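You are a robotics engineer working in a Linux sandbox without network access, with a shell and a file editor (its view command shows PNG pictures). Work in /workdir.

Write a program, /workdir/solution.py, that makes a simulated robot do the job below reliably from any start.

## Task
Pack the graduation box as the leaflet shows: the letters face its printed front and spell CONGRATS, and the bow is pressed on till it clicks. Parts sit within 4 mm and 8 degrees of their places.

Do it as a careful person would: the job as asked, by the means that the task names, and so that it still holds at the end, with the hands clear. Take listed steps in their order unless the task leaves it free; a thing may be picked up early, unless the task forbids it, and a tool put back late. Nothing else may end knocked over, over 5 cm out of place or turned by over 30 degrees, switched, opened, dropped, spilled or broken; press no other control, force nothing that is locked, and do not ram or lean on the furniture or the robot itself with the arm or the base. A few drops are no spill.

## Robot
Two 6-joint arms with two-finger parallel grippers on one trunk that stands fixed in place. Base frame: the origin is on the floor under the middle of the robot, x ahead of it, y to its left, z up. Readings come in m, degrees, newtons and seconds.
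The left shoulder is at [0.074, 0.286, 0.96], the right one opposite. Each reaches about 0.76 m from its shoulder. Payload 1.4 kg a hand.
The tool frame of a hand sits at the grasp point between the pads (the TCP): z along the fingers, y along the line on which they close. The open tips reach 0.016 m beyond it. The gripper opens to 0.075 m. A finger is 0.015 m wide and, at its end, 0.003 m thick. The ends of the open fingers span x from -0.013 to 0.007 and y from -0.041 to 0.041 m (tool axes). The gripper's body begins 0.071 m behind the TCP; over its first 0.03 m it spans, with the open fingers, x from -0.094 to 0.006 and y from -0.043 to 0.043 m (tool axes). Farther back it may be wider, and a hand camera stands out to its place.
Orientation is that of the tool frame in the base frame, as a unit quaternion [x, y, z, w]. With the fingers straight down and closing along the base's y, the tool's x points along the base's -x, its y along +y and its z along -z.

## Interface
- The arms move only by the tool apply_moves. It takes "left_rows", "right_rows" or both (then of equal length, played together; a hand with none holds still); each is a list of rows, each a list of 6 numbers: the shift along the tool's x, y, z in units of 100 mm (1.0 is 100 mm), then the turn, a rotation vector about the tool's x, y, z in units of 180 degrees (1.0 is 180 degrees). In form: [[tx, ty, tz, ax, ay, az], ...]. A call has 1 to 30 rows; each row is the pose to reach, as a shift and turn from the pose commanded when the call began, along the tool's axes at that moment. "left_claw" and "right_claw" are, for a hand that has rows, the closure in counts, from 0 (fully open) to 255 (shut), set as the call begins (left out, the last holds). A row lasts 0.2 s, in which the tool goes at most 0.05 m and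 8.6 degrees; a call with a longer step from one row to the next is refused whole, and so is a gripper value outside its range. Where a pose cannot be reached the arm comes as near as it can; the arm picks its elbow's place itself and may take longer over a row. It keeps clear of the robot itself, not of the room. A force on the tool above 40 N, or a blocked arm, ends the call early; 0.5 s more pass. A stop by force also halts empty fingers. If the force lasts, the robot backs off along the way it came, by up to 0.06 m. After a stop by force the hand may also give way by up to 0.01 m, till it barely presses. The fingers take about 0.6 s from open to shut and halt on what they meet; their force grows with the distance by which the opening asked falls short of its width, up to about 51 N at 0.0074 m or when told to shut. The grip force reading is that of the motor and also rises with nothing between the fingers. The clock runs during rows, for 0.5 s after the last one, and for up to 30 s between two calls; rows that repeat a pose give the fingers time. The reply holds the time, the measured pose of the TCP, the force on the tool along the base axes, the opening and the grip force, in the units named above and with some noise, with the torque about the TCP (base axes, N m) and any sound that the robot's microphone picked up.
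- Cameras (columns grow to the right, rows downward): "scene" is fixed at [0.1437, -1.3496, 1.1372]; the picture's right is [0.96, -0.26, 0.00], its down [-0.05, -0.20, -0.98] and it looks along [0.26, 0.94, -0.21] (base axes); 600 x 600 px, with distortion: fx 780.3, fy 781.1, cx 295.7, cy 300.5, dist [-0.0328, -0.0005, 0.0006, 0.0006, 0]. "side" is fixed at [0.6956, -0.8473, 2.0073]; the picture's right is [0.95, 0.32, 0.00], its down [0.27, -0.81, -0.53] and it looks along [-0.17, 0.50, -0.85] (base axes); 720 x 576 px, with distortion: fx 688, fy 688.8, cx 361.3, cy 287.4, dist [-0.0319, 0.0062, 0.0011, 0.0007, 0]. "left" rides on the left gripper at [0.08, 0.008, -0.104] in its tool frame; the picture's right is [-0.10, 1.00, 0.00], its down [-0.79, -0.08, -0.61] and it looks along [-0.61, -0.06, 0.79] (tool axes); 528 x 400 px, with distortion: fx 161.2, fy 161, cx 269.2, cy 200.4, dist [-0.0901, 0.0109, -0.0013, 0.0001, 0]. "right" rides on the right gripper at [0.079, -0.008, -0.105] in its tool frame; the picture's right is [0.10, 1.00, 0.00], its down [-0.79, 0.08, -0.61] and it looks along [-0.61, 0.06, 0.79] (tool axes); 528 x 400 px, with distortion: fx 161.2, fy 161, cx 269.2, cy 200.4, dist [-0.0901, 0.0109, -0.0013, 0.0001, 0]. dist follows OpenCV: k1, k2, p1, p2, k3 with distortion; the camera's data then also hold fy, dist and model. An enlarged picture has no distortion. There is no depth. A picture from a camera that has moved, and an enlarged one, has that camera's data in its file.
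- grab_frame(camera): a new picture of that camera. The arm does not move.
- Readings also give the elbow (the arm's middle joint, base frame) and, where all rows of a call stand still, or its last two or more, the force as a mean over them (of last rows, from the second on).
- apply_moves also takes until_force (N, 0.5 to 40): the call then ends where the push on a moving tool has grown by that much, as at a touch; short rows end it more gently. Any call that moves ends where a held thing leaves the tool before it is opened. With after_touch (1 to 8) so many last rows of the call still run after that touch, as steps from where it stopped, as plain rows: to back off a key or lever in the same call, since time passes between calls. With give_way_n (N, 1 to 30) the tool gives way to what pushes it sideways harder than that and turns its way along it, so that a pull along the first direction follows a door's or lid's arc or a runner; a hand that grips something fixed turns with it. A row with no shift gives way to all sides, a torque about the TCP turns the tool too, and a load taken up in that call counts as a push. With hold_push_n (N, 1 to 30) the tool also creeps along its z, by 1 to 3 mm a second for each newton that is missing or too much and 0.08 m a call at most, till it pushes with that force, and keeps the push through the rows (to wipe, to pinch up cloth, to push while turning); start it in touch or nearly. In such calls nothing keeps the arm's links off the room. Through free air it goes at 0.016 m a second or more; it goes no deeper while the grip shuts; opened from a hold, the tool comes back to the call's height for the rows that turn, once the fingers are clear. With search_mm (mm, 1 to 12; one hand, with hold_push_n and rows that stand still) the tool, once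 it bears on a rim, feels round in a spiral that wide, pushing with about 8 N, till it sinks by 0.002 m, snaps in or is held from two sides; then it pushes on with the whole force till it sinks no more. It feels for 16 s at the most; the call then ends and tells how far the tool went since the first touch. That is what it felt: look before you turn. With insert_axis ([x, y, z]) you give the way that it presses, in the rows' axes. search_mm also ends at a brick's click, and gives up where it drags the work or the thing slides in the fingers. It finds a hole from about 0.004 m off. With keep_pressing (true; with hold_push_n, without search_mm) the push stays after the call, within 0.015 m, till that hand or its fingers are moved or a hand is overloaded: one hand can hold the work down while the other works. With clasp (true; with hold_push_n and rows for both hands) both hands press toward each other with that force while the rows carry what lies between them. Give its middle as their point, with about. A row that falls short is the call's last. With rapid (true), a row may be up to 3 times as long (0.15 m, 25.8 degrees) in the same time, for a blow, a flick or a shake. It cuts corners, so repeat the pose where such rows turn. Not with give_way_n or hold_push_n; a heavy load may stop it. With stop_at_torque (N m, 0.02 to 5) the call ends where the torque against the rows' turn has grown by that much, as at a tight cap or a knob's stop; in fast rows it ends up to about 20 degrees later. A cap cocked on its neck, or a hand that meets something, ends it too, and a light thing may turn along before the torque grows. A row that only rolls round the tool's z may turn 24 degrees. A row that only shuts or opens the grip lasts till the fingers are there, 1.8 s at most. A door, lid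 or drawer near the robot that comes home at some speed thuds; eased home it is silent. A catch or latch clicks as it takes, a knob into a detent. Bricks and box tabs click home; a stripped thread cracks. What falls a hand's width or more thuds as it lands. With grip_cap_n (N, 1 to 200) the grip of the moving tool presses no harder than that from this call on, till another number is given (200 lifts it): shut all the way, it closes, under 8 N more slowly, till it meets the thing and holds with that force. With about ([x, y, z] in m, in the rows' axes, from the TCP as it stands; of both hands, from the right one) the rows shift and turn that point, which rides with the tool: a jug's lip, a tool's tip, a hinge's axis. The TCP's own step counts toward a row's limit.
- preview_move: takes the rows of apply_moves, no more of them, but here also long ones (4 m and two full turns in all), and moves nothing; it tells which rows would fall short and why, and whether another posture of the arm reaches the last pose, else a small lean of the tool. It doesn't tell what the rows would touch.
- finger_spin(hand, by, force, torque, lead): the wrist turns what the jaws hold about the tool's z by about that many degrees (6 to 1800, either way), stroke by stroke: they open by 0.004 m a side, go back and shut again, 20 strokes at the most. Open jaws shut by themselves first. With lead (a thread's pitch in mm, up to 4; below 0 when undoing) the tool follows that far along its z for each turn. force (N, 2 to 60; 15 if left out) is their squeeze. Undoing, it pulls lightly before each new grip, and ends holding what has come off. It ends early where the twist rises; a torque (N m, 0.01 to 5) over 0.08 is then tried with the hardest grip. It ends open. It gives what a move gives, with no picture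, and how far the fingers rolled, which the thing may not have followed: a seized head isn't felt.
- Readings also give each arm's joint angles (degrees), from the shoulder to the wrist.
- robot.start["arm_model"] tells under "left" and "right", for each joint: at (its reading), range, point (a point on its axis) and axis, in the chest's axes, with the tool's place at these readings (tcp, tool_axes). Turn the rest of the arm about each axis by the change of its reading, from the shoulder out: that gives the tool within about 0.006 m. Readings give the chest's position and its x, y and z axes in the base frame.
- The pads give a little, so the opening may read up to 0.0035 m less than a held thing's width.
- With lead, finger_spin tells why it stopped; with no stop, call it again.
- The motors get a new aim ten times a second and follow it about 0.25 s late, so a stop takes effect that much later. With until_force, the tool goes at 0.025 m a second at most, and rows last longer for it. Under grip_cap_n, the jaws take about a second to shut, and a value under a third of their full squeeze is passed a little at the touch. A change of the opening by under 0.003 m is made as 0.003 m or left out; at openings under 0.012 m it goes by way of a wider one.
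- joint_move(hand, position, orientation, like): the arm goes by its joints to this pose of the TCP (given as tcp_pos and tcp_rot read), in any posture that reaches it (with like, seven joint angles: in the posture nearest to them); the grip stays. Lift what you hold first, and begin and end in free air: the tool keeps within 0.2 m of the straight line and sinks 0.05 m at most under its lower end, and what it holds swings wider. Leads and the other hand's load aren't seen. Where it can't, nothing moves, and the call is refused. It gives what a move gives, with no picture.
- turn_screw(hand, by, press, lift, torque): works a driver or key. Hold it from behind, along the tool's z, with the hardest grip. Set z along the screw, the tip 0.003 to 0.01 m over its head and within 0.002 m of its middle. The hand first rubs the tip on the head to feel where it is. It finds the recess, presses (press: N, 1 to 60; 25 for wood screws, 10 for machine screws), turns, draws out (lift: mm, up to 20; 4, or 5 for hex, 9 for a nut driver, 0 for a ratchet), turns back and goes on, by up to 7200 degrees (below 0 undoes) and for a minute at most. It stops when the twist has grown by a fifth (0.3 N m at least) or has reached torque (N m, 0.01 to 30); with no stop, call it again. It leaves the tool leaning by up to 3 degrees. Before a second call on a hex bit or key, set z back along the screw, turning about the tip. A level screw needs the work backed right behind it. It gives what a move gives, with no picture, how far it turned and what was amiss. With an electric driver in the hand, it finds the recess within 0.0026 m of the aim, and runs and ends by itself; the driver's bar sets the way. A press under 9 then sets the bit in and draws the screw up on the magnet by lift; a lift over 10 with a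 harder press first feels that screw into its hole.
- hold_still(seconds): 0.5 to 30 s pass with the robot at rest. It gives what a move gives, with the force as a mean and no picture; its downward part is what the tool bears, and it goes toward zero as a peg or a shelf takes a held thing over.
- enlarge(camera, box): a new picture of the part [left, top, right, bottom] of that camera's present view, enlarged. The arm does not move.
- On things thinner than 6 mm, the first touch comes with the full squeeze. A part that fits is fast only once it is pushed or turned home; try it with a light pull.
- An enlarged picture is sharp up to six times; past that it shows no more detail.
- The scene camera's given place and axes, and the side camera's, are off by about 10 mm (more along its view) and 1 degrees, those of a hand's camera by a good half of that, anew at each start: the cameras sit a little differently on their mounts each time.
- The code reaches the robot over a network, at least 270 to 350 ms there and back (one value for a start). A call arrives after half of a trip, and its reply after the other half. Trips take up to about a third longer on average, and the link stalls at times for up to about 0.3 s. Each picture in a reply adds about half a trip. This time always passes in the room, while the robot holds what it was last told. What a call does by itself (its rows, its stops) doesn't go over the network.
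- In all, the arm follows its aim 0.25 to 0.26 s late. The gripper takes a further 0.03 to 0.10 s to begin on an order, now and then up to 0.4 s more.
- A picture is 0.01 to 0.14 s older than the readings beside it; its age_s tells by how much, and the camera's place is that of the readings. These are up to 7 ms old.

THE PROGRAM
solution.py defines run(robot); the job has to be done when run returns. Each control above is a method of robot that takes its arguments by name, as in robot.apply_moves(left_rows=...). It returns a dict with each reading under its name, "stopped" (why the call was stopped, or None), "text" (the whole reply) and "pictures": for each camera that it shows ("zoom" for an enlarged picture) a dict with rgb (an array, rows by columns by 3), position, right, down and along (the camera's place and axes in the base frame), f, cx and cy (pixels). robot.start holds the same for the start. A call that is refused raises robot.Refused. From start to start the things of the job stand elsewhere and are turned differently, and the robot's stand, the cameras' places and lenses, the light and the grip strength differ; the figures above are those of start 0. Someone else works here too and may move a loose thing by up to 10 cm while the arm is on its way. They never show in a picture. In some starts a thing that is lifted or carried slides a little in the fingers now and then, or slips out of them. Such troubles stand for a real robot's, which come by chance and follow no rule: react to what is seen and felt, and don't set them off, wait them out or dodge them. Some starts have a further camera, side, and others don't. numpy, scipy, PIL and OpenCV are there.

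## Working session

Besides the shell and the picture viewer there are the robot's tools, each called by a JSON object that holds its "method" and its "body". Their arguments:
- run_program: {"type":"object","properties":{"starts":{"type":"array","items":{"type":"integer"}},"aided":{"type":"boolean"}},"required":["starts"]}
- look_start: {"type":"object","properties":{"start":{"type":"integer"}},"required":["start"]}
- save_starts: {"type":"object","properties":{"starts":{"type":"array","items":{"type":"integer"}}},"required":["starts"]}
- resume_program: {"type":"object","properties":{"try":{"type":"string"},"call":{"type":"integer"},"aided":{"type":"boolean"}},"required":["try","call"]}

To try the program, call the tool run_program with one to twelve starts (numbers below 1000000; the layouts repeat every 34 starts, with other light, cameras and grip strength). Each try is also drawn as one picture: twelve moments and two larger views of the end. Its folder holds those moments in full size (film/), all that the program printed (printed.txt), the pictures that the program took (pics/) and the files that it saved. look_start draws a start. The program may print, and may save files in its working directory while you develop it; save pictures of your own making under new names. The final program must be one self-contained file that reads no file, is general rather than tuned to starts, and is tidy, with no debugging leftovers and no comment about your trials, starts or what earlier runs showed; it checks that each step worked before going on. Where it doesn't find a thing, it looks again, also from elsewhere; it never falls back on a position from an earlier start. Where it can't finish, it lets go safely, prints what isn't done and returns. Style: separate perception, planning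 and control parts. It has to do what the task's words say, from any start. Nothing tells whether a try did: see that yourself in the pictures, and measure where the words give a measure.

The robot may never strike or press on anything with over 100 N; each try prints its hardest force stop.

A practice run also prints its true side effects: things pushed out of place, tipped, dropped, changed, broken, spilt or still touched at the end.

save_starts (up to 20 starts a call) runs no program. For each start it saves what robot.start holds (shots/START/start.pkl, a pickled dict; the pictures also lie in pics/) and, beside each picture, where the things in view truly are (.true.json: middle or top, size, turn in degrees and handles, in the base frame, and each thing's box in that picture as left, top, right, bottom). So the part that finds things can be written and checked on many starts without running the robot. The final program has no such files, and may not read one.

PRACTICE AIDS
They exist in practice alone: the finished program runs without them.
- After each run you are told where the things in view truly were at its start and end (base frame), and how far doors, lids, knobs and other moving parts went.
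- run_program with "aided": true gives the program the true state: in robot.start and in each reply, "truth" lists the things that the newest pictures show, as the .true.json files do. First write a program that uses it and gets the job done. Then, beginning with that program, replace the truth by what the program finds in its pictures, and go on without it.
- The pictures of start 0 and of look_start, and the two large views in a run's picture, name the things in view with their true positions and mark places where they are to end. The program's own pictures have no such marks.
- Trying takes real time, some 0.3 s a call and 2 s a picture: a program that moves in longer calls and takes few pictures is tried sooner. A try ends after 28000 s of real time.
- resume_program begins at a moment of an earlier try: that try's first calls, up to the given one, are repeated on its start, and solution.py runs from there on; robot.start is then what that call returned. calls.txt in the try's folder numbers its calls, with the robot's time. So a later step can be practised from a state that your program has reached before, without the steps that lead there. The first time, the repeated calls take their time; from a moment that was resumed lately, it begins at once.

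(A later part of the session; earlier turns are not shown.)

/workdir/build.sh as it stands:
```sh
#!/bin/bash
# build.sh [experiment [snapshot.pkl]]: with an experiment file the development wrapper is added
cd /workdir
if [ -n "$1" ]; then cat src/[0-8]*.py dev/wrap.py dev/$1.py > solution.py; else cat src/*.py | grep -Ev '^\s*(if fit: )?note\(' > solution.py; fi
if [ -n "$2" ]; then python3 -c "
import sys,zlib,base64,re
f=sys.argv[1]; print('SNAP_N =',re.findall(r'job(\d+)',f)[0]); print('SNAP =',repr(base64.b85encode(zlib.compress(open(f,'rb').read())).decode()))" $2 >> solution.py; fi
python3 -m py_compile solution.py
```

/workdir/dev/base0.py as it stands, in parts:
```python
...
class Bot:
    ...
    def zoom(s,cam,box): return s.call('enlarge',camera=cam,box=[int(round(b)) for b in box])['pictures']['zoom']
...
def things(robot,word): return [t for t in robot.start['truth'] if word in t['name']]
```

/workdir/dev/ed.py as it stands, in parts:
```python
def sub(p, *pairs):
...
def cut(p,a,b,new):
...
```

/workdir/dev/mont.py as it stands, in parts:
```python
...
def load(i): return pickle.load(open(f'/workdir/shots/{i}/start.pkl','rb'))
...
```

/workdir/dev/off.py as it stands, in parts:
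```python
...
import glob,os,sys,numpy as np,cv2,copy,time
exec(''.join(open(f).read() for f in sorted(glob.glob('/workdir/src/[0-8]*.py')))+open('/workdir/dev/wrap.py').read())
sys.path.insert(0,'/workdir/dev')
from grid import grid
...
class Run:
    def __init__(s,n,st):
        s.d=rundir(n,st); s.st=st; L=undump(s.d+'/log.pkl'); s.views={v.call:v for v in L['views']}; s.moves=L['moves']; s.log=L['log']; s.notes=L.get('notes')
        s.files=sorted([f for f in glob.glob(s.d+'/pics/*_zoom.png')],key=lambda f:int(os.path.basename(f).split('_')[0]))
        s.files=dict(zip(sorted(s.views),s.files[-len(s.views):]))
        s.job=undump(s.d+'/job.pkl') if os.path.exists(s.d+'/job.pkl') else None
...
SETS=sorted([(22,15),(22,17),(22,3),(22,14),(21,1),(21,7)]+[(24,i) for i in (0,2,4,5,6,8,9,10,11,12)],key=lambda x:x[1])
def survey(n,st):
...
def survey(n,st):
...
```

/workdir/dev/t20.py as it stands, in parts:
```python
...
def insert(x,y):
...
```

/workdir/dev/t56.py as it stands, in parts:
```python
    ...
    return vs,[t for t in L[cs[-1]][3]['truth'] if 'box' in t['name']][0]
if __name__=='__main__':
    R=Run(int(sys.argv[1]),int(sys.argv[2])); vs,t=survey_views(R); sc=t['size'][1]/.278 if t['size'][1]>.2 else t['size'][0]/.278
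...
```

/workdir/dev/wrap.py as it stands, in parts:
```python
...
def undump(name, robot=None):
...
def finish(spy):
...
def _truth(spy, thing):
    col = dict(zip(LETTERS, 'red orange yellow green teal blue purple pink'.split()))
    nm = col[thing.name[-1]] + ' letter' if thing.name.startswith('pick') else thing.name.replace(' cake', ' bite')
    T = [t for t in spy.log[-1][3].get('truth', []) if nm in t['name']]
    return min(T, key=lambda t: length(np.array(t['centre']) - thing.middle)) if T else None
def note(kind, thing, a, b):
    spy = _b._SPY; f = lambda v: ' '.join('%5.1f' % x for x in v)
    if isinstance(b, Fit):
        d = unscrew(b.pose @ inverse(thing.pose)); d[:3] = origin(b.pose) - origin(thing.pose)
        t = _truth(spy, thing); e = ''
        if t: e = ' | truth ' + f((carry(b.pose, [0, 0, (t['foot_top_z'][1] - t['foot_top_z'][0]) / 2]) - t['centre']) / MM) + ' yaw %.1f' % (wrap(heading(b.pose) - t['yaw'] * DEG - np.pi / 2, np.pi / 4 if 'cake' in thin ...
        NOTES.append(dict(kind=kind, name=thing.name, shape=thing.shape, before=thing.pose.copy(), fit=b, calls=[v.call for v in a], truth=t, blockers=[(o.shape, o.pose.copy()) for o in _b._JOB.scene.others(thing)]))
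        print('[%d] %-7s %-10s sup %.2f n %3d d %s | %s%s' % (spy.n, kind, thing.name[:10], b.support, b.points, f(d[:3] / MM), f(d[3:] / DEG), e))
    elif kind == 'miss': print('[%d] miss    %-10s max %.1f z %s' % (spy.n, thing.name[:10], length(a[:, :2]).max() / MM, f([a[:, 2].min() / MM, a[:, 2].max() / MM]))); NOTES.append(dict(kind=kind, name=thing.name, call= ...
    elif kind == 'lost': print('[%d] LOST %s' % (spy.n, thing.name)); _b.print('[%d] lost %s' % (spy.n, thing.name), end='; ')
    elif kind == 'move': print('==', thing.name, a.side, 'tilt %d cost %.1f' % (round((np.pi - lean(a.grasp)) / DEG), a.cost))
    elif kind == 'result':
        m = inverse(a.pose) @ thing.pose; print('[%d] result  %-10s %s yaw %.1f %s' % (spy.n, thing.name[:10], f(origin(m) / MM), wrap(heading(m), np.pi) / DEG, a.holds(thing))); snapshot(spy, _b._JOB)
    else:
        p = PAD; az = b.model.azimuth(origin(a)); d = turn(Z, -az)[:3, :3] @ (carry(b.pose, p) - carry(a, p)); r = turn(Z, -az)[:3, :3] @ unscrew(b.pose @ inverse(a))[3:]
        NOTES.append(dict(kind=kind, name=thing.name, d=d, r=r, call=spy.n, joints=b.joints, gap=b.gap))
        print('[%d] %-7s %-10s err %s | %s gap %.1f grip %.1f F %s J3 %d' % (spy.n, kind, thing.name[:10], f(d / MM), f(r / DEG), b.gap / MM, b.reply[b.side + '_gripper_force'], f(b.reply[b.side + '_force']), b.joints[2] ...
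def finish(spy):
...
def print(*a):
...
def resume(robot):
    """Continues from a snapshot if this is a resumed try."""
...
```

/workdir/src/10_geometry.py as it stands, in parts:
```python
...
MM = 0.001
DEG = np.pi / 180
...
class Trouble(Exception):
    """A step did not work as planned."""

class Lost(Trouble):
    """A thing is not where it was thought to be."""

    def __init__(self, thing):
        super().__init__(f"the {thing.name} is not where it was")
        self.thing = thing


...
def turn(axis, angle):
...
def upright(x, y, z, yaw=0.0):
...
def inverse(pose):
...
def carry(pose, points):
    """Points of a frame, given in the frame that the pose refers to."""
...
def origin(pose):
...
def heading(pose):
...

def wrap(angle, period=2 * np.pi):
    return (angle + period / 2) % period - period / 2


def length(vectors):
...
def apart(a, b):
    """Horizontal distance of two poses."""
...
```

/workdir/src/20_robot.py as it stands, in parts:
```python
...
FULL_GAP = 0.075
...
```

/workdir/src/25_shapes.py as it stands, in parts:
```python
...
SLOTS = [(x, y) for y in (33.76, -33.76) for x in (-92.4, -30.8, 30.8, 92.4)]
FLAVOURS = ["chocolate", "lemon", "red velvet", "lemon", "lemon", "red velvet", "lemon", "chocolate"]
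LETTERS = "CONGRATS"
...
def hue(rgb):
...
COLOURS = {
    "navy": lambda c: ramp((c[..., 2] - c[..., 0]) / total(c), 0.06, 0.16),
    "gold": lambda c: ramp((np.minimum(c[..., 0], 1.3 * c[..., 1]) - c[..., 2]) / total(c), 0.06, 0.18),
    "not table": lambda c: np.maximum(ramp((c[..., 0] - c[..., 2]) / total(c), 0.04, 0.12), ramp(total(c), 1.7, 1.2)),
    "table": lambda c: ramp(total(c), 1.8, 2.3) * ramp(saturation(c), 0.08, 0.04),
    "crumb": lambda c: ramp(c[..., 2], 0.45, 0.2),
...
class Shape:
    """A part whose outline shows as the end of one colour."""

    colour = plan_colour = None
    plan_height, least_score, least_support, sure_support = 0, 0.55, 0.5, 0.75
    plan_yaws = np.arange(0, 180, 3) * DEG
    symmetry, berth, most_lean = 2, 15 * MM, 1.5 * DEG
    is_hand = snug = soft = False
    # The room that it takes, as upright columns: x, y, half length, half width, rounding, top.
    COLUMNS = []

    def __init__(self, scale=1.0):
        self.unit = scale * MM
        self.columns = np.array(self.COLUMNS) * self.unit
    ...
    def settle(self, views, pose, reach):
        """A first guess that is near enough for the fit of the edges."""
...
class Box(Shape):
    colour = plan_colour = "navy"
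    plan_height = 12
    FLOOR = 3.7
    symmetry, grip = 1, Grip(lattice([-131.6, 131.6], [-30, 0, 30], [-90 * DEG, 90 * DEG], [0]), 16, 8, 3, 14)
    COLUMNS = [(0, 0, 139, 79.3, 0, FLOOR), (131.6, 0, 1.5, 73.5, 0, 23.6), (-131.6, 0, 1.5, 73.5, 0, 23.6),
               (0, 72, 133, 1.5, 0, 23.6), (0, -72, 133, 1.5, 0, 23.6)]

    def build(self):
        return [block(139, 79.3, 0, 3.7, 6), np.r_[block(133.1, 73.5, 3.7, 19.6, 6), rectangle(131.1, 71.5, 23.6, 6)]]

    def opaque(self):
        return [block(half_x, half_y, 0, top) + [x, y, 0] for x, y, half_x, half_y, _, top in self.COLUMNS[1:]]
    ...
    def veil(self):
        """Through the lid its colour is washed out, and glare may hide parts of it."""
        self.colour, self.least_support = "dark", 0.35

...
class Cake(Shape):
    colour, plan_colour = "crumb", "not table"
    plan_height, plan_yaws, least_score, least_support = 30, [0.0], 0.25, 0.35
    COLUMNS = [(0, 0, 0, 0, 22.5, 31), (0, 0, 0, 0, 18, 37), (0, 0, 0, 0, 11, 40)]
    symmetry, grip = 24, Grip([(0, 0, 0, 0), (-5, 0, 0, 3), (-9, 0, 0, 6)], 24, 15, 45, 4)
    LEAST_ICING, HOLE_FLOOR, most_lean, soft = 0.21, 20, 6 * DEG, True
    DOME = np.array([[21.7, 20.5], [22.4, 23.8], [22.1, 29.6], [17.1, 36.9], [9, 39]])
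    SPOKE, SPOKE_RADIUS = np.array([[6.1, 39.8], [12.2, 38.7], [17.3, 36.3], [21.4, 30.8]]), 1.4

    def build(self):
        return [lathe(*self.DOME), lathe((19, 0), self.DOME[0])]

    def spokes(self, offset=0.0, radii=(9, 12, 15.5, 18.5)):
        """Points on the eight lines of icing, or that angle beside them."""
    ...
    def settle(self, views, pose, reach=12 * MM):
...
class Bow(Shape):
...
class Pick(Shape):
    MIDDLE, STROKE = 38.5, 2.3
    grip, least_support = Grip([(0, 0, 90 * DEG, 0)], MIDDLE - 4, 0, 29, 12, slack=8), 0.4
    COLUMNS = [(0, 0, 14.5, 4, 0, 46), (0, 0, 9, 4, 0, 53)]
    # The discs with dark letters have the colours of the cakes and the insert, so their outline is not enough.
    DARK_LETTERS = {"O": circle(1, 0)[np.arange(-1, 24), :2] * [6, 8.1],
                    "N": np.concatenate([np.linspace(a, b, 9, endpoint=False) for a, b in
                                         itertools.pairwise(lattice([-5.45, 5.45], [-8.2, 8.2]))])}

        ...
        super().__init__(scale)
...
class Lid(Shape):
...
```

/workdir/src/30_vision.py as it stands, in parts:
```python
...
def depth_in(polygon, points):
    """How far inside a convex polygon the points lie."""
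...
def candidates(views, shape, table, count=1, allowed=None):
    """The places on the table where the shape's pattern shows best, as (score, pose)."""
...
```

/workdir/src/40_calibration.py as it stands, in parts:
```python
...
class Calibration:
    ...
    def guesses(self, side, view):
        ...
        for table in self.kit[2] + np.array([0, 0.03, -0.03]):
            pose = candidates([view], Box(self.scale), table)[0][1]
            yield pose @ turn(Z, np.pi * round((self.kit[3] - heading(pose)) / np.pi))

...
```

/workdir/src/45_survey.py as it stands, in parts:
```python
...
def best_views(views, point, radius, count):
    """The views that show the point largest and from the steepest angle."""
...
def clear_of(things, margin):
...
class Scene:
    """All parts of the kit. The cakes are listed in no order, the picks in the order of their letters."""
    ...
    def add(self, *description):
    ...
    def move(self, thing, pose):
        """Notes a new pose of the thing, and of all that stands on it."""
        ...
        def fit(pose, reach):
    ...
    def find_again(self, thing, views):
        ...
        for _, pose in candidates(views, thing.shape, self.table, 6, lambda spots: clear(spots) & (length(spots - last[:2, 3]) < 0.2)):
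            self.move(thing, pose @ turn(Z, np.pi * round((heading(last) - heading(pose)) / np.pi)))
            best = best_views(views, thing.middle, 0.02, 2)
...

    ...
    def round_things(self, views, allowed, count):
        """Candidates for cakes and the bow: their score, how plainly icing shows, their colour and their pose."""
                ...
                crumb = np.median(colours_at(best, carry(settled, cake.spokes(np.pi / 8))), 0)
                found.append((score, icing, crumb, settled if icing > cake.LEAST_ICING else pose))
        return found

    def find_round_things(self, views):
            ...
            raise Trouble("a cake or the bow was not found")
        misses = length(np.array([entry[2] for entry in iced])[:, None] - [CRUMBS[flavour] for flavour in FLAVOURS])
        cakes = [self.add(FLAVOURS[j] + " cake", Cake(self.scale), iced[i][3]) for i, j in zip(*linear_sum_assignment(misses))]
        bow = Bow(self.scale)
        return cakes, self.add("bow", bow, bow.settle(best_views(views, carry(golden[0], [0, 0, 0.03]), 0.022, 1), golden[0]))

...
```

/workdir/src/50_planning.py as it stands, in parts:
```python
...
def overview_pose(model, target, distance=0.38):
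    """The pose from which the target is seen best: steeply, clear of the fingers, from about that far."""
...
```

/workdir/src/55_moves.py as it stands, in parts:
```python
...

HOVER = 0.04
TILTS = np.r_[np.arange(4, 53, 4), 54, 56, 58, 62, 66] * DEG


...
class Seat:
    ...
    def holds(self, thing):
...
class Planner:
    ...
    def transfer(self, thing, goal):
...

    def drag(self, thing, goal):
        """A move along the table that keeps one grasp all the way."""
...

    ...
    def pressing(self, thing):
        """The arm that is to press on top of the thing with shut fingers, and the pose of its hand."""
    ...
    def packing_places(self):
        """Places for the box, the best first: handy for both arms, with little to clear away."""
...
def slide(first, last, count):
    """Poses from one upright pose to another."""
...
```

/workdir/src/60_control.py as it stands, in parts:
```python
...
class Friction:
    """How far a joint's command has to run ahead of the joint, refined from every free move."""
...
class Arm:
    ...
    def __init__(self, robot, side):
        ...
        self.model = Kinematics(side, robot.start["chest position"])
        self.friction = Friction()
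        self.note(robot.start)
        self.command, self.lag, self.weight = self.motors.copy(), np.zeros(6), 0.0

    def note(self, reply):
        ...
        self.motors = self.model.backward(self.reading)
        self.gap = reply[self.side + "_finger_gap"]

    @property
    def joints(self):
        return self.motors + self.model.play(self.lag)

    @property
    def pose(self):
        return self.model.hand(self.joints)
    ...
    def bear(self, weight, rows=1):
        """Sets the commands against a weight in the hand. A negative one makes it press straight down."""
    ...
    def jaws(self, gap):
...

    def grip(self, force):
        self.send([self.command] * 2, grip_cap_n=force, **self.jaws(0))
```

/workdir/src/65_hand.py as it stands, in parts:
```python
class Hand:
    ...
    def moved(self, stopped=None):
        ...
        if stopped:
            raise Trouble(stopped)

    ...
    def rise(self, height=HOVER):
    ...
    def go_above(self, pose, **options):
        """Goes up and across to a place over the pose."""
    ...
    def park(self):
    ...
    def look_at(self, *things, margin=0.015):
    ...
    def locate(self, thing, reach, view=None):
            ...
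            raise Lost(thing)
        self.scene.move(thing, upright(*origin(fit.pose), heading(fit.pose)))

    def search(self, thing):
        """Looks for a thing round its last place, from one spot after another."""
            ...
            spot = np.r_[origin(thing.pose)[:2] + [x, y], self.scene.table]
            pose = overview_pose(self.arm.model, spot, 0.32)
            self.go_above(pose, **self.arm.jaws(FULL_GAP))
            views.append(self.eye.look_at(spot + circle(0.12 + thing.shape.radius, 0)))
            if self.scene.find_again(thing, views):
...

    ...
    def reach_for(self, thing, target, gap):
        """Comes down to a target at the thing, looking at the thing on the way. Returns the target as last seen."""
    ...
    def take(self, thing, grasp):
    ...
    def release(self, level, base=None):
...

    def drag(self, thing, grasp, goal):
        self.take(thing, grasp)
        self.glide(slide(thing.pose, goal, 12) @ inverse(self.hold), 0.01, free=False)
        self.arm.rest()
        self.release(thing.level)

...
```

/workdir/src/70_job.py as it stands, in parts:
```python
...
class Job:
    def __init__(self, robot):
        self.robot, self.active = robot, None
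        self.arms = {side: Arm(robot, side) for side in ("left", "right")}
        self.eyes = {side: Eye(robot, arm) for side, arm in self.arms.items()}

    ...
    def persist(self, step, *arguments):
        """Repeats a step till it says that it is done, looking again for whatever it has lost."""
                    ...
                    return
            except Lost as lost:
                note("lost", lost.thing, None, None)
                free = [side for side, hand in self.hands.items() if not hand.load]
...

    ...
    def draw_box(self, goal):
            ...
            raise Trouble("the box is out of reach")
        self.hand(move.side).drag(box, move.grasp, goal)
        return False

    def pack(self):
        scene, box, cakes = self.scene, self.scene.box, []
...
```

View /workdir/dev/g.png

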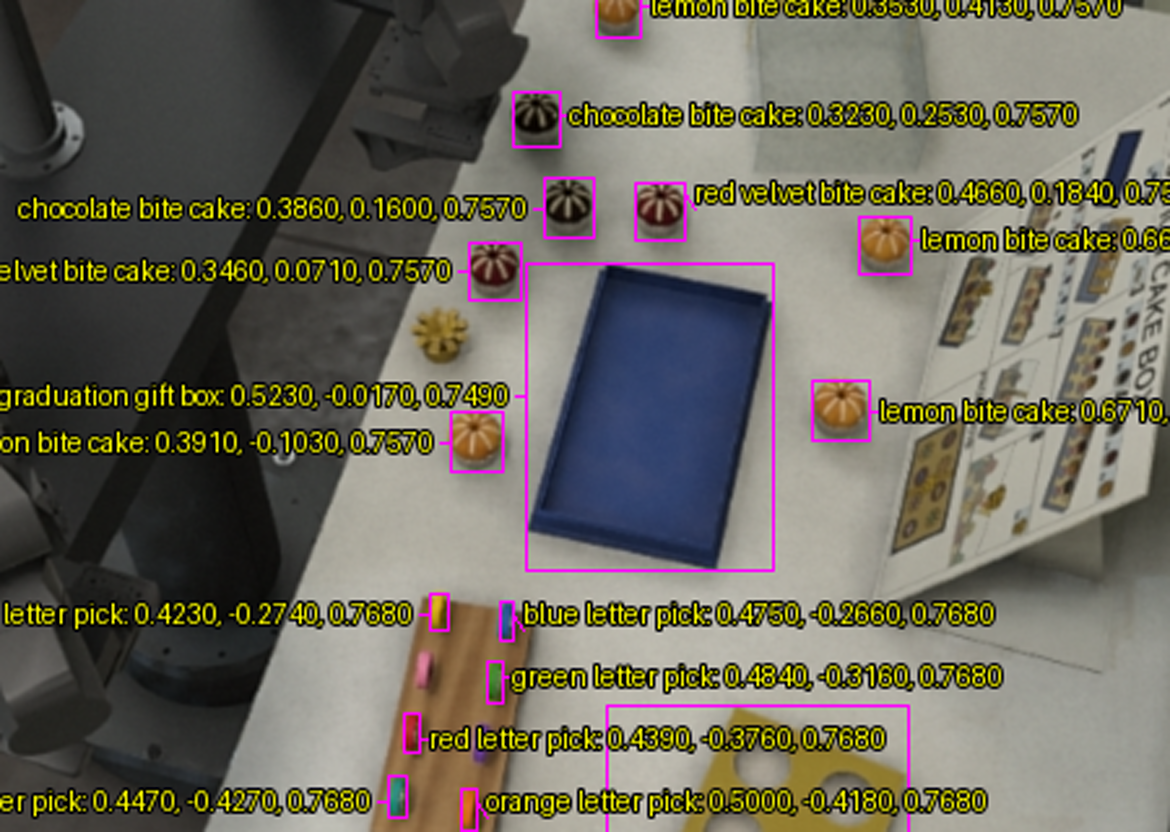

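```bash
cd /workdir/dev && cat > t60.py <<'E'
from off import *
R=Run(32,46)
T=[e[3]['truth'] for e in R.log if e[3].get('truth')]
for t in T[-1]: print(t)
E
python3 t60.py | cut -c1-330 | sed -n '1,3p;11,16p'
```

```text
{'name': 'graduation gift box', 'centre': [0.423, -0.09, 0.752], 'size': [0.278, 0.159, 0.024], 'yaw': -93.0, 'tilt': 0, 'foot_top_z': [0.74, 0.764]}
{'name': 'card insert', 'centre': [0.422, -0.089, 0.761], 'size': [0.258, 0.139, 0.034], 'yaw': 86.0, 'tilt': 0, 'foot_top_z': [0.744, 0.778]}
{'name': 'chocolate bite cake', 'centre': [0.381, -0.18, 0.764], 'size': [0.045, 0.045, 0.039], 'yaw': -130.0, 'tilt': 0, 'foot_top_z': [0.744, 0.783]}
{'name': 'red letter pick', 'centre': [0.459, 0.0, 0.791], 'size': [0.029, 0.008, 0.053], 'yaw': -94.0, 'tilt': 5, 'foot_top_z': [0.764, 0.818]}
{'name': 'orange letter pick', 'centre': [0.457, -0.063, 0.791], 'size': [0.029, 0.008, 0.053], 'yaw': -93.0, 'tilt': 5, 'foot_top_z': [0.763, 0.818]}
{'name': 'yellow letter pick', 'centre': [0.453, -0.123, 0.791], 'size': [0.029, 0.008, 0.053], 'yaw': -94.0, 'tilt': 5, 'foot_top_z': [0.763, 0.818]}
{'name': 'green letter pick', 'centre': [0.449, -0.185, 0.791], 'size': [0.029, 0.008, 0.053], 'yaw': -93.0, 'tilt': 0, 'foot_top_z': [0.764, 0.817]}
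{'name': 'teal letter pick', 'centre': [0.392, 0.004, 0.791], 'size': [0.029, 0.008, 0.053], 'yaw': -93.0, 'tilt': 5, 'foot_top_z': [0.764, 0.818]}
{'name': 'blue letter pick', 'centre': [0.389, -0.057, 0.791], 'size': [0.029, 0.008, 0.053], 'yaw': -93.0, 'tilt': 0, 'foot_top_z': [0.764, 0.817]}
```

```bash
cd /workdir && cat > dev/x10.py <<'E'
def run(robot):
    import traceback
    try: spy, job = resume(robot)
    except Trouble as e: _b.print('TROUBLE', e)
    except Exception as e: print(traceback.format_exc()); _b.print('CRASH', repr(e)[:100])
    finally: finish(_b._SPY)
E
./build.sh x10
```

```text
(no output)
```

{"method": "run_program", "body": {"starts": [0], "aided": true}}

```text
start 0: the program ran to its end; ended at 180 s after 84 calls; force stops 0; side effects: none; picture: runs/037_start0/film.png
truly, at the start (base frame, m): graduation gift box middle [0.523, -0.017, 0.749], turned -85.0 degrees; card insert middle [0.718, -0.397, 0.754], turned 85.0 degrees; chocolate bite cake middle [0.323, 0.253, 0.757], turned 151.0 degrees; lemon bite cake middle [0.353, 0.413, 0.757], turned -170.0 degrees; red velvet bite cake middle [0.346, 0.071, 0.757], turned 27.0 degrees; lemon bite cake middle [0.671, 0.026, 0.757], turned -50.0 degrees; lemon bite cake middle [0.667, 0.211, 0.757], turned -75.0 degrees; red velvet bite cake middle [0.466, 0.184, 0.757], turned 36.0 degrees; lemon bite cake middle [0.391, -0.103, 0.757], turned 171.0 degrees; chocolate bite cake middle [0.386, 0.16, 0.757], turned 86.0 degrees; red letter pick middle [0.439, -0.376, 0.768], turned -81.0 degrees; orange letter pick middle [0.5, -0.418, 0.768], turned -81.0 degrees; yellow letter pick middle [0.423, -0.274, 0.768], turned -81.0 degrees; green letter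 pick middle [0.484, -0.316, 0.768], turned -81.0 degrees; teal letter pick middle [0.447, -0.427, 0.768], turned -81.0 degrees; blue letter pick middle [0.475, -0.266, 0.768], turned -81.0 degrees
truly, at the end (base frame, m): graduation gift box middle [0.523, -0.017, 0.749], turned -85.0 degrees; card insert middle [0.718, -0.397, 0.754], turned 85.0 degrees; chocolate bite cake middle [0.323, 0.253, 0.757], turned 151.0 degrees; lemon bite cake middle [0.353, 0.413, 0.757], turned -170.0 degrees; red velvet bite cake middle [0.346, 0.071, 0.757], turned 27.0 degrees; lemon bite cake middle [0.671, 0.026, 0.757], turned -50.0 degrees; lemon bite cake middle [0.667, 0.211, 0.757], turned -75.0 degrees; red velvet bite cake middle [0.466, 0.184, 0.757], turned 36.0 degrees; lemon bite cake middle [0.391, -0.103, 0.757], turned 171.0 degrees; chocolate bite cake middle [0.386, 0.16, 0.757], turned 86.0 degrees; red letter pick middle [0.439, -0.376, 0.768], turned -81.0 degrees; orange letter pick middle [0.5, -0.418, 0.768], turned -81.0 degrees; yellow letter pick middle [0.423, -0.274, 0.768], turned -81.0 degrees; green letter pick middle [0.484, -0.316, 0.768], turned -81.0 degrees; teal letter pick middle [0.447, -0.427, 0.768], turned -81.0 degrees; blue letter pick middle [0.475, -0.266, 0.768], turned -81.0 degrees
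```

```bash
cd /workdir/dev && python3 t56.py 37 0
```

```text
box [ 0.523 -0.017  0.737] -85.0
insert [ 0.724 -0.392  0.737] 87.0
rack [ 0.466 -0.344  0.737] 99.0
lid [0.559 0.424 0.737] 108.0
leaflet [0.729 0.068 0.737] -84.0
lemon cake [ 0.391 -0.1    0.737] 12.499999999999991
lemon cake [0.671 0.215 0.737] -7.500000000000003
lemon cake [0.675 0.029 0.737] 17.49999999999999
lemon cake [0.352 0.416 0.737] -12.499999999999998
red velvet cake [0.346 0.072 0.737] 4.999999999999993
red velvet cake [0.465 0.186 0.737] 12.499999999999991
chocolate cake [0.322 0.255 0.737] -5.000000000000002
chocolate cake [0.385 0.162 0.737] 17.49999999999999
bow [ 0.326 -0.01   0.737] -3.999999999999999
pick C [ 0.443 -0.373  0.742] 99.0
pick O [ 0.505 -0.415  0.742] 99.0
pick N [ 0.427 -0.273  0.742] 99.0
pick G [ 0.489 -0.315  0.742] 99.0
pick R [ 0.451 -0.424  0.742] 99.0
pick A [ 0.481 -0.264  0.742] 99.0
pick T [ 0.497 -0.365  0.742] 99.0
pick S [ 0.435 -0.323  0.742] 99.0
stand [0.   0.   0.96] 0.0
1.00 0.26 [0.743 0.499 0.232] [ 0.391 -0.1    0.737]
1.00 0.36 [0.914 0.606 0.29 ] [0.671 0.215 0.737]
1.00 0.27 [0.919 0.662 0.382] [0.675 0.029 0.737]
0.99 0.11 [0.803 0.641 0.284] [ 0.325 -0.008  0.737]
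0.97 0.44 [0.889 0.564 0.221] [0.352 0.416 0.737]
0.82 0.63 [0.445 0.129 0.184] [0.346 0.072 0.737]
0.80 0.51 [0.354 0.097 0.134] [0.465 0.186 0.737]
0.53 0.64 [0.191 0.141 0.114] [0.322 0.255 0.737]
0.50 0.60 [0.233 0.175 0.126] [0.385 0.162 0.737]
0.47 0.03 [0.459 0.463 0.399] [ 0.637 -0.593  0.737]
0.44 0.05 [0.89  0.781 0.604] [ 0.637 -0.488  0.737]
0.41 0.02 [0.568 0.501 0.464] [0.931 0.178 0.737]
0.40 0.05 [0.885 0.791 0.314] [0.652 0.457 0.737]
0.39 0.04 [0.872 0.791 0.576] [ 0.64  -0.44   0.737]
0.38 0.04 [0.825 0.729 0.527] [ 0.643 -0.38   0.737]
0.35 0.04 [0.958 0.963 0.984] [ 0.424 -0.431  0.737]
0.35 0.01 [0.48  0.493 0.448] [0.928 0.349 0.737]
0.33 0.03 [0.719 0.643 0.457] [ 0.646 -0.323  0.737]
0.32 0.03 [0.661 0.658 0.649] [ 0.649 -0.269  0.737]
0.29 0.01 [0.438 0.442 0.386] [ 0.574 -0.599  0.737]
0.29 0.01 [0.667 0.679 0.678] [ 0.934 -0.23   0.737]
```

```bash
cd /workdir/dev && ls ../runs | tr '\n' ' ' | tail -c 700; cat > t61.py <<'E'
from off import *
from multiprocessing import Pool
def f(a):
    R,vs,cal=survey(*a); S=Scene(vs,cal.box,cal.scale,[0,0,.96]); clear=clear_of(S.things[:5],.012)
    out={}
    for e in S.round_things(vs,lambda s:clear(s)&(depth_in(S.outline,s)>.01),30):
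        t=min(S.cakes+[S.bow],key=lambda t:apart(t.pose,e[3])); k=t.name[:3] if apart(t.pose,e[3])<.015 else 'no'
        out.setdefault(k,[]).append((e[0],e[1],float(COLOURS['gold'](e[2])),hue(e[2])/DEG))
    o={k:np.array(v) for k,v in out.items()}; no=o['no']; g=no[no[:,2]>.9]
    return '%s lem ic %.2f sc %.2f hue<%.0f | dark ic %.2f sc %.2f | bow ic %.2f sc %.2f hue %.0f | no ic %.2f sc %.2f gold sc %.2f'%(a,o['lem'][:,1].min(),o['lem'][:,0].min(),o['lem'][:,3].max(),min(o['cho'][:,1].min(),o['red'][:,1].min()),o['cho'][:,0].min(),o['bow'][0,1],o['bow'][0,0],o['bow'][0,3],no[:,1].max(),no[:,0].max(),g[:,0].max(initial=0))
print(); print('\n'.join(Pool(4).map(f,SETS+[(37,0),(32,46)])))
E
python3 t61.py; nproc
```

```text
rt13 008_start5 009_start12 009_start5 010_start12 011_start12 012_start12 013_start12 014_start46 014_start47 015_start46 015_start47 016_start12 016_start5 017_start0 017_start15 017_start17 017_start2 017_start4 017_start9 018_start15 018_start17 019_start0 019_start17 020_start0 021_start1 021_start15 021_start17 021_start7 022_start14 022_start15 022_start17 022_start3 023_start3 023_start7 024_start0 024_start10 024_start11 024_start12 024_start2 024_start4 024_start5 024_start6 024_start8 024_start9 025_start12 026_start12 027_start12 028_start12 029_start12 030_start12 030_start2 031_start12 031_start2 032_start0 032_start46 033_start46 034_start46 035_start46 036_start46 037_start0 
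2multiprocessing.pool.RemoteTraceback: 
"""
Traceback (most recent call last):
  File "/workdir/dev/t61.py", line 4, in f
    R,vs,cal=survey(*a); S=Scene(vs,cal.box,cal.scale,[0,0,.96]); clear=clear_of(S.things[:5],.012)
             ~~~~~~^^^^
  File "/workdir/dev/off.py", line 34, in survey
    R=Run(n,st); f=sorted(glob.glob(R.d+'/job*.pkl'),key=os.path.getmtime)[0]; R.job=undump(f); return R,[R.view(v.call,True) for v in R.job.views],R.job.calibration
                                                                                                          ~~~~~~^^^^^^^^^^^^^
  File "/workdir/dev/off.py", line 16, in view
    v=copy.copy(s.views[call]); v.raw=cv2.imread(s.files[call])
                                                 ~~~~~~~^^^^^^
KeyError: 34
"""

The above exception was the direct cause of the following exception:

Traceback (most recent call last):
  File "/workdir/dev/t61.py", line 11, in <module>
    print(); print('\n'.join(Pool(4).map(f,SETS+[(37,0),(32,46)])))
                             ~~~~~~~~~~~^^^^^^^^^^^^^^^^^^^^^^^^^
KeyError: 34
```

```bash
cd /workdir/dev && for d in ../runs/02[1-4]_* ../runs/03*; do echo -n "$(basename $d):$(ls $d/pics 2>/dev/null| grep -c png) "; done; df -h /workdir | tail -1; du -sh ../runs
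```

```text
021_start1:0 021_start15:0 021_start17:0 021_start7:0 022_start14:0 022_start15:0 022_start17:0 022_start3:0 023_start3:0 023_start7:0 024_start0:0 024_start10:0 024_start11:0 024_start12:0 024_start2:0 024_start4:0 024_start5:0 024_start6:0 024_start8:0 024_start9:0 030_start12:72 030_start2:90 031_start12:173 031_start2:176 032_start0:48 032_start46:239 033_start46:29 034_start46:25 035_start46:48 036_start46:3 037_start0:48 /dev/vda        252G  2.2G   79G   3% /
586M	../runs
```

```bash
cd /workdir && cat > dev/keep.sh <<'E'
#!/bin/bash
cd /workdir; mkdir -p keep
for d in runs/*; do n=$(basename $d); if [ ! -d keep/$n ] && ls $d/pics/*.png >/dev/null 2>&1; then mkdir keep/$n; cp -l $d/pics/*zoom.png keep/$n/ 2>/dev/null; cp -rl $d/film $d/film.png keep/$n/ 2>/dev/null; fi; done
E
chmod +x dev/keep.sh; dev/keep.sh; cd dev; python3 - <<'E'
from ed import *
sub('/workdir/dev/off.py',("glob.glob(s.d+'/pics/*_zoom.png')","glob.glob(s.d.replace('/runs/','/keep/')+'/*_zoom.png')"),("sys.path.insert(0,'/workdir/dev')","sys.path.insert(0,'/workdir/dev'); os.system('/workdir/dev/keep.sh')"))
sub('10_geometry.py',('''class Lost(Trouble):''','''class Stopped(Trouble):
    """The robot has ended a move early."""


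class Lost(Trouble):'''))
sub('25_shapes.py',
("    plan_height, least_score, least_support, sure_support = 0, 0.55, 0.5, 0.75\n","    plan_height, least_score, least_support, usable_support, sure_support = 0, 0.55, 0.5, 0, 0.75\n"),
("    FLOOR = 3.7\n","    FLOOR, LEDGE = 3.7, 6\n"),
('''        self.colour, self.least_support = "dark", 0.35''','''        self.colour, self.least_support, self.usable_support = "dark", 0.35, 0.9'''),
("LEAST_ICING, HOLE_FLOOR, most_lean, soft = 0.21,","LEAST_ICING, HOLE_FLOOR, most_lean, soft = 0.15,"))
cut('45_survey.py','''                found.append((score, icing, crumb''','''        misses = length''','''                found.append((score, icing, crumb, settled, pose))
        return found

    def find_round_things(self, views):
        clear = clear_of(self.things, 0.012)
        found = self.round_things(views, lambda spots: clear(spots) & (depth_in(self.outline, spots) > 0.01), 30)
        found.sort(key=lambda entry: -entry[1])
        golden = [entry for entry in found if entry[0] > 0.65 and COLOURS["gold"](entry[2]) > 0.9][-1:]
        iced = [entry for entry in found if golden and entry is not golden[0] and entry[1] > Cake.LEAST_ICING][:len(FLAVOURS)]
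        if len(iced) < len(FLAVOURS):
            raise Trouble("a cake or the bow was not found")
''')
sub('45_survey.py',('''        bow = Bow(self.scale)
        return cakes, self.add("bow", bow, bow.settle(best_views(views, carry(golden[0], [0, 0, 0.03]), 0.022, 1), golden[0]))''','''        bow, pose = Bow(self.scale), golden[0][4]
        return cakes, self.add("bow", bow, bow.settle(best_views(views, carry(pose, [0, 0, 0.03]), 0.022, 1), pose))'''))
sub('60_control.py',('''        self.friction = Friction()
''','''        self.friction, self.sounds = Friction(), ""
'''),('''        self.gap = reply[self.side + "_finger_gap"]
''','''        self.gap = reply[self.side + "_finger_gap"]
        self.sounds += str(reply.get("heard") or "")

    @property
    def clicked(self):
        """Whether a click was heard since the last grip."""
        return "snap" in self.sounds or "click" in self.sounds
'''),('''    def grip(self, force):
''','''    def grip(self, force):
        self.sounds = ""
'''))
sub('65_hand.py',("            raise Trouble(stopped)","            raise Stopped(stopped)"),
('''        self.scene.move(thing, upright(*origin(fit.pose), heading(fit.pose)))

    def search''','''        if fit.support > thing.shape.usable_support:
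            self.scene.move(thing, upright(*origin(fit.pose), heading(fit.pose)))

    def look_over(self, spot, distance):
        self.go_above(overview_pose(self.arm.model, spot, distance), **self.arm.jaws(FULL_GAP))

    def search'''),
('''            pose = overview_pose(self.arm.model, spot, 0.32)
            self.go_above(pose, **self.arm.jaws(FULL_GAP))
''','''            self.look_over(spot, 0.32)
'''),
('''    def drag(self''','''    def press(self, thing, target):
        """Presses on the thing with shut fingers, harder and harder till it clicks."""
        self.reach_for(thing, target, 0)
        for force in PRESSING_FORCES:
            self.moved(self.arm.bear(-force, 3))
            if self.arm.clicked:
                break
        self.moved(self.arm.bear(0, 3))
        self.rise()
        self.locate(thing, 7 * MM)

    def drag(self'''))
sub('55_moves.py',("HOVER = 0.04\n","HOVER = 0.04\nPRESSING_FORCES = range(4, 32, 3)\n"))
cut('70_job.py','''            except Lost as lost:''','''                note("lost"''','''            except Stopped:
                self.hands[self.active].rise()
            except Lost as lost:
''')
cut('70_job.py','''    def pack(self):''',None,'''    def place(self, thing, seat):
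        self.persist(self.bring, thing, seat)
        self.seats[thing] = seat

    def letters_stand(self):
        """Looks over the filled box and sets right what has been disturbed. Returns whether nothing was."""
        box, hand = self.scene.box, self.hands[self.active]
        hand.look_over(origin(box.pose), 0.28)
        self.hands[self.active].locate(box, 14 * MM)
        for pick in self.scene.picks:
            hand.locate(pick.base, 5 * MM)
            hand.locate(pick, 5 * MM)
            note("result", pick, self.seats[pick], None)
        astray = [pick for pick in self.scene.picks if not self.seats[pick].holds(pick)]
        for pick in astray:
            self.place(pick, self.seats[pick])
        return not astray

    def fasten(self, bow, seat):
        """One try at having the bow clicked home. Returns whether it is."""
        if not any(arm.clicked for arm in self.arms.values()):
            self.place(bow, seat)
        if not any(arm.clicked for arm in self.arms.values()):
            side, target = self.planner.pressing(bow)
            self.hand(side).press(bow, target)
        return any(arm.clicked for arm in self.arms.values())

    def pack(self):
        scene, box, cakes = self.scene, self.scene.box, self.cakes
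        if not self.seats:
            self.persist(self.draw_box, self.planner.packing_places()[0][0])
            self.place(scene.insert, self.seat(box, 0, 0, Box.FLOOR, 20))
        for (x, y), flavour in list(zip(SLOTS, FLAVOURS))[len([c for c in cakes if c in self.seats]):]:
            seat = self.seat(box, x, y, Box.FLOOR, 13)
            choice = [cake for cake in scene.cakes if cake.name.startswith(flavour) and cake not in cakes]
            cake = min(choice, key=lambda cake: 0 if seat.holds(cake) else self.planner.transfer(cake, seat.pose).cost)
            self.place(cake, seat)
            cakes.append(cake)
        for pick, cake in zip(scene.picks, cakes):
            if pick not in self.seats:
                self.place(pick, self.seat(cake, 0, 0, Cake.HOLE_FLOOR, 20))
        if box.shape.colour != "dark":
            self.persist(self.letters_stand)
        box.shape.veil()
        if scene.lid not in self.seats:
            self.place(scene.lid, self.seat(box, 0, 0, Box.LEDGE, 20))
        self.persist(self.fasten, scene.bow, self.seat(scene.lid, 0, 0, Lid.TOP + 2, 14))
        self.hands[self.active].park()
''')
sub('70_job.py',("        self.robot, self.active = robot, None\n","        self.robot, self.active, self.seats, self.cakes = robot, None, {}, []\n"))
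E
cat > chk.py <<'E'
# chk.py run : end state of all its starts from the truth, and a digest
from off import *
import re
def judge(T):
    P=lambda t: upright(*t['centre'],t['yaw']*DEG)
    B=[t for t in T if 'box' in t['name']][0]; s=max(B['size'])/.278; z0=B['foot_top_z'][0]; I=inverse(upright(*B['centre'][:2],z0,B['yaw']*DEG)); out=[]; bad=[]
    cols='red orange yellow green teal blue'.split(); w={}
    for t in T:
        p=carry(I,t['centre'])/MM; n=t['name']; y=abs(wrap((t['yaw']-B['yaw'])*DEG,np.pi))/DEG
        if 'insert' in n: k,g='ins',[0,0,21*s]
        elif 'cake' in n:
            i=np.argmin(length(np.array(SLOTS)*s-p[:2])); k,g,y='cake',np.r_[SLOTS[i],23.7]*s,0
            if not n.startswith(FLAVOURS[i]): bad.append('flavour')
        elif 'pick' in n: k,g='pick',np.r_[SLOTS[cols.index(n.split()[0])],50.7]*s
        else: continue
        e=length(p-g); w.setdefault(k,[]).append((e,y,t.get('tilt',0)))
        if e>4 or y>8 or t.get('tilt',0)>5: bad.append('%s %.1f/%d/%d'%(n[:6],e,y,t.get('tilt',0)))
    return 's %.3f '%s+' '.join('%s %.1f/%d'%(k,*np.max(v,0)[:2]) for k,v in w.items())+(' BAD '+','.join(bad[:3]) if bad else '')
if __name__=='__main__':
  for n in sys.argv[1:]:
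    for d in sorted(glob.glob('/workdir/runs/%03d_*'%int(n)),key=lambda d:int(d.split('start')[1])):
        L=undump(d+'/log.pkl')['log']; T={}
        full=[e[3]['truth'] for e in L if len(e[3].get('truth',[]))>=16]
        o=open(d+'/out.txt').read() if os.path.exists(d+'/out.txt') else ''
        print(d.split('_')[-1],'calls',len(L),'moves',o.count('\n=='),'fails',re.findall(r'\[(\d+)\] result.*False',o),'snap' in o,judge(full[-1]) if full else '')
E
python3 chk.py 35 32; python3 - <<'E'
from off import *
R=Run(32,46); import collections
print(collections.Counter((e[1],len(e[3].get('truth',[]))) for e in R.log))
E
```

```text
start46 calls 146 moves 3 fails ['627', '656'] True s 1.000 ins 1.0/0 cake 2.7/0 pick 4.1/1 BAD red le 4.1/0/5,yellow 1.6/0/6
Counter({('apply_moves', 16): 375, ('enlarge', 16): 235, ('joint_move', 16): 9})Traceback (most recent call last):
  File "/workdir/dev/chk.py", line 22, in <module>
    L=undump(d+'/log.pkl')['log']; T={}
      ~~~~~~^^^^^^^^^^^^^^
  File "<string>", line 2119, in undump
FileNotFoundError: [Errno 2] No such file or directory: '/workdir/runs/032_start0/log.pkl'
```

```bash
cd /workdir/dev && python3 - <<'E'
from off import *
R=Run(32,46)
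e=[e for e in R.log if e[1]=='enlarge'][-1]; print(e[3]['truth'][0], e[3]['truth'][10])
import json; print(json.load(open('/workdir/shots/0/pics/000_side.true.json'))['things'][10])
last={}
for e in R.log:
    for i,t in enumerate(e[3]['truth']):
        k=(t['name'],i); v=(tuple(t['centre']),t['tilt'])
        if last.get(k)!=v and abs(t['centre'][0]-.423)<.06 and abs(t['centre'][1]+.09)<.12 and t['centre'][2]<(.793 if 'pick' in k[0] else .766) and e[0]<585: print(e[0],k[0][:3],i,*[round(x*1000) for x in v[0]],v[1],end=' | ')
        last[k]=v
E
grep -n "pick [CON]" ../runs/032_start46/out.txt | grep -E "hover|seated|result|hold" | cut -c1-140
```

```text
{'name': 'graduation gift box', 'centre': [0.423, -0.09, 0.752], 'size': [0.278, 0.159, 0.024], 'yaw': -93.0, 'tilt': 0, 'foot_top_z': [0.74, 0.764]} {'name': 'red letter pick', 'centre': [0.459, 0.0, 0.791], 'size': [0.029, 0.008, 0.053], 'yaw': -94.0, 'tilt': 5, 'foot_top_z': [0.764, 0.818]}
{'name': 'red letter pick', 'centre': [0.439, -0.376, 0.768], 'size': [0.029, 0.008, 0.053], 'yaw': -81.0, 'tilt': 0, 'foot_top_z': [0.742, 0.795], 'box': [305, 374, 311, 389]}
1 gra 0 423 -90 752 0 | 123 gra 0 423 -89 752 0 | 123 car 1 422 -88 763 0 | 124 car 1 422 -88 762 1 | 126 car 1 422 -88 761 0 | 177 gra 0 422 -90 752 0 | 177 car 1 421 -91 761 0 | 180 cho 9 459 -1 764 0 | 218 lem 5 457 -60 764 0 | 221 lem 5 457 -61 764 0 | 243 red 4 453 -123 764 1 | 246 red 4 453 -124 764 0 | 268 lem 8 448 -185 764 0 | 295 lem 3 392 6 764 0 | 298 gra 0 423 -90 752 0 | 298 car 1 423 -89 761 0 | 298 lem 3 394 6 764 0 | 298 red 4 454 -123 764 0 | 298 lem 5 458 -61 764 0 | 298 lem 8 449 -184 764 0 | 298 cho 9 462 0 764 0 | 320 car 1 422 -89 761 0 | 320 red 7 389 -53 764 0 | 323 red 7 390 -55 764 0 | 345 lem 6 387 -116 764 0 | 374 cho 2 381 -182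 765 1 | 374 lem 6 387 -117 764 0 | 375 cho 2 381 -181 765 1 | 377 cho 2 381 -180 764 0 | 399 red 7 389 -55 764 0 | 399 cho 9 460 0 764 0 | 399 red 10 460 -1 791 2 | 400 cho 9 461 0 764 0 | 400 red 10 460 0 791 2 | 402 red 10 459 0 791 5 | 424 lem 5 458 -62 764 0 | 424 ora 11 459 -62 791 1 | 425 ora 11 458 -61 790 1 | 427 ora 11 457 -63 791 5 | 449 yel 12 454 -123 792 1 | 452 yel 12 453 -123 791 5 | 479 lem 8 449 -185 764 0 | 479 gre 13 449 -185 790 0 | 482 gre 13 449 -185 791 0 | 504 lem 3 394 5 764 0 | 504 tea 14 394 5 792 1 | 507 tea 14 392 4 791 5 | 529 red 7 389 -57 764 0 | 529 blu 15 388 -56 791 2 | 530 blu 15 388 -56 790 2 | 532 blu 15 389 -57 791 1 | 533 blu 15 389 -57 791 0 | 554 lem 6 386 -119 764 0 | 199:[393] hold    pick C     sup 0.67 n 118 d  -0.0   0.1  -0.1 |  -0.1   0.2  -0.0 | truth   2.3   3.8   0.7 yaw 89.6
202:[395] hover   pick C     err  -0.5  -0.1  -2.9 |  -0.2   0.4  -0.2 gap 28.1 grip 12.5 F  -0.1   0.1   1.2 J3 52
203:[397] hold    pick C     sup 0.96 n 117 d  -0.4  -0.5  -0.9 |  -0.7   2.3  -0.0 | truth   2.2   3.4  -0.1 yaw 89.7
206:[399] seated  pick C     err  -0.9  -0.7  -1.3 |   0.1   0.3  -0.2 gap 28.1 grip 12.6 F   3.2   1.8  -0.6 J3 62
207:[401] hold    pick C     sup 1.00 n  76 d  -0.1  -0.0   0.5 |  -0.1  -0.9   0.2 | truth   2.7   3.5   0.1 yaw -89.9
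209:[404] result  pick C       0.2  -0.0  -3.4 yaw -0.2 True
216:[418] hold    pick O     sup 0.77 n 162 d   0.3  -0.5  -0.0 |  -0.8  -0.2   0.0 | truth   2.0   3.8  -0.3 yaw 89.7
219:[420] hover   pick O     err   0.3  -0.9  -1.3 |  -0.1   0.2   0.1 gap 28.1 grip 14.2 F  -0.9   0.0   1.7 J3 71
220:[422] hold    pick O     sup 0.80 n 162 d   0.0   0.1   0.1 |   0.2  -0.1  -0.0 | truth   1.2   3.7   0.7 yaw 89.1
223:[424] seated  pick O     err  -0.2  -1.0  -0.0 |   0.0   0.1   0.1 gap 28.1 grip 14.4 F   0.8  -1.2   0.5 J3 74
224:[426] hold    pick O     sup 0.98 n 125 d  -0.3  -0.3  -0.1 |  -0.5   0.5  -0.1 | truth   1.3   3.8   0.0 yaw 89.0
226:[429] result  pick O       3.4   0.4  -1.0 yaw 0.3 True
233:[443] hold    pick N     sup 0.85 n 170 d  -0.0  -1.0  -0.1 |  -1.5   0.4   0.3 | truth   0.3   4.0   0.3 yaw 89.2
236:[445] hover   pick N     err  -0.4   0.1  -2.9 |  -0.0   0.1  -0.2 gap 27.7 grip 13.6 F  -0.5   0.8   1.9 J3 75
237:[447] hold    pick N     sup 0.79 n 171 d  -0.5   0.1   0.0 |   0.1   0.6   0.4 | truth   0.6   3.9   0.1 yaw -89.7
240:[449] seated  pick N     err   0.4  -0.3   1.1 |  -0.1   0.0   0.1 gap 27.7 grip 13.8 F   0.5   0.1   1.2 J3 78
241:[451] hold    pick N     sup 0.91 n 136 d   0.3   0.0   0.4 |   0.1  -0.8  -0.1 | truth   0.7   3.4   0.3 yaw 90.0
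243:[454] result  pick N      -0.3   0.4  -2.8 yaw 0.4 True
```

```bash
cd /workdir/dev && python3 - <<'E'
from ed import *
cut('70_job.py','''    def letters_stand(self):''','''    def fasten(''','''    def crooked_letters(self):
        """Looks over the filled box. Returns the picks that stand badly, each with its place."""
        box, hand, crooked = self.scene.box, self.hands[self.active], []
        hand.look_over(origin(box.pose), 0.28)
        hand.locate(box, 14 * MM)
        for (x, y), cake, pick in zip(SLOTS, self.cakes, self.scene.picks):
            view = hand.look_at(cake, pick)
            hand.locate(cake, 6 * MM, view)
            hand.locate(pick, 5 * MM, view)
            place = self.seat(box, x, y, Box.FLOOR + Cake.HOLE_FLOOR, 0).pose
            middle = origin(cake.pose) + (origin(pick.pose) - origin(cake.pose)) * Pick.HALF_WAY
            note("stand", pick, place, middle)
            if length((middle - origin(place))[:2]) > 3.2 * MM or abs(wrap(heading(pick.pose) - heading(place), np.pi)) > 4 * DEG:
                crooked.append((pick, place))
        return crooked

    def straighten_letters(self):
        for _ in range(2):
            crooked = self.crooked_letters()
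            for pick, place in crooked:
                goal = alike(upright(*origin(place)[:2], pick.pose[2, 3], heading(place)), pick.pose)
                move = self.planner.drag(pick, goal)
                note("move", pick, move, None)
                if np.isfinite(move.cost):
                    self.hand(move.side).drag(pick, move.grasp, inverse(pick.pose) @ goal)
            if not crooked:
                break
        return True

''')
sub('70_job.py',("self.persist(self.letters_stand)","self.persist(self.straighten_letters)"),("drag(box, move.grasp, goal)","drag(box, move.grasp, inverse(box.pose) @ goal)"))
sub('65_hand.py',('''    def drag(self, thing, grasp, goal):
''','''    def drag(self, thing, grasp, step):
'''),("slide(thing.pose, goal, 12)","slide(thing.pose, thing.pose @ step, 12)"),("        self.take(thing, grasp)\n        self.glide","        base = thing.base\n        self.take(thing, grasp)\n        self.glide"),("self.release(thing.level)","self.release(thing.level, base)"))
sub('10_geometry.py',('''def wrap(''','''def alike(pose, other):
    """The pose, turned half round if that makes it face more like the other."""
    return pose @ turn(Z, np.pi * round((heading(other) - heading(pose)) / np.pi))


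def wrap('''))
sub('45_survey.py',("pose @ turn(Z, np.pi * round((heading(last) - heading(pose)) / np.pi))","alike(pose, last)"))
sub('40_calibration.py',('''            pose = candidates([view], Box(self.scale), table)[0][1]
            yield pose @ turn(Z, np.pi * round((self.kit[3] - heading(pose)) / np.pi))''','''            yield alike(candidates([view], Box(self.scale), table)[0][1], self.box)'''))
sub('25_shapes.py',("    MIDDLE, STROKE = 38.5, 2.3\n","    MIDDLE, STROKE = 38.5, 2.3\n    HALF_WAY = 26.5 / MIDDLE\n"))
sub('/workdir/dev/wrap.py',("    elif kind == 'lost':","""    elif kind == 'stand':
        t = _truth(spy, thing); B = _truth(spy, _b._JOB.scene.box); e = ''
        if t and B: e = 'truth ' + f(carry(inverse(upright(*B['centre'], B['yaw'] * DEG)), t['centre'])[:2] / MM - np.array(SLOTS[LETTERS.index(thing.name[-1])]) * max(B['size']) / .278) + ' tilt %d' % t['tilt']
        print('[%d] stand   %-10s %s yaw %.1f %s' % (spy.n, thing.name, f(carry(inverse(a), b)[:2] / MM), wrap(heading(thing.pose) - heading(a), np.pi) / DEG, e))
    elif kind == 'lost':"""))
E
cd .. && ./build.sh x7
```

```text
(no output)
```

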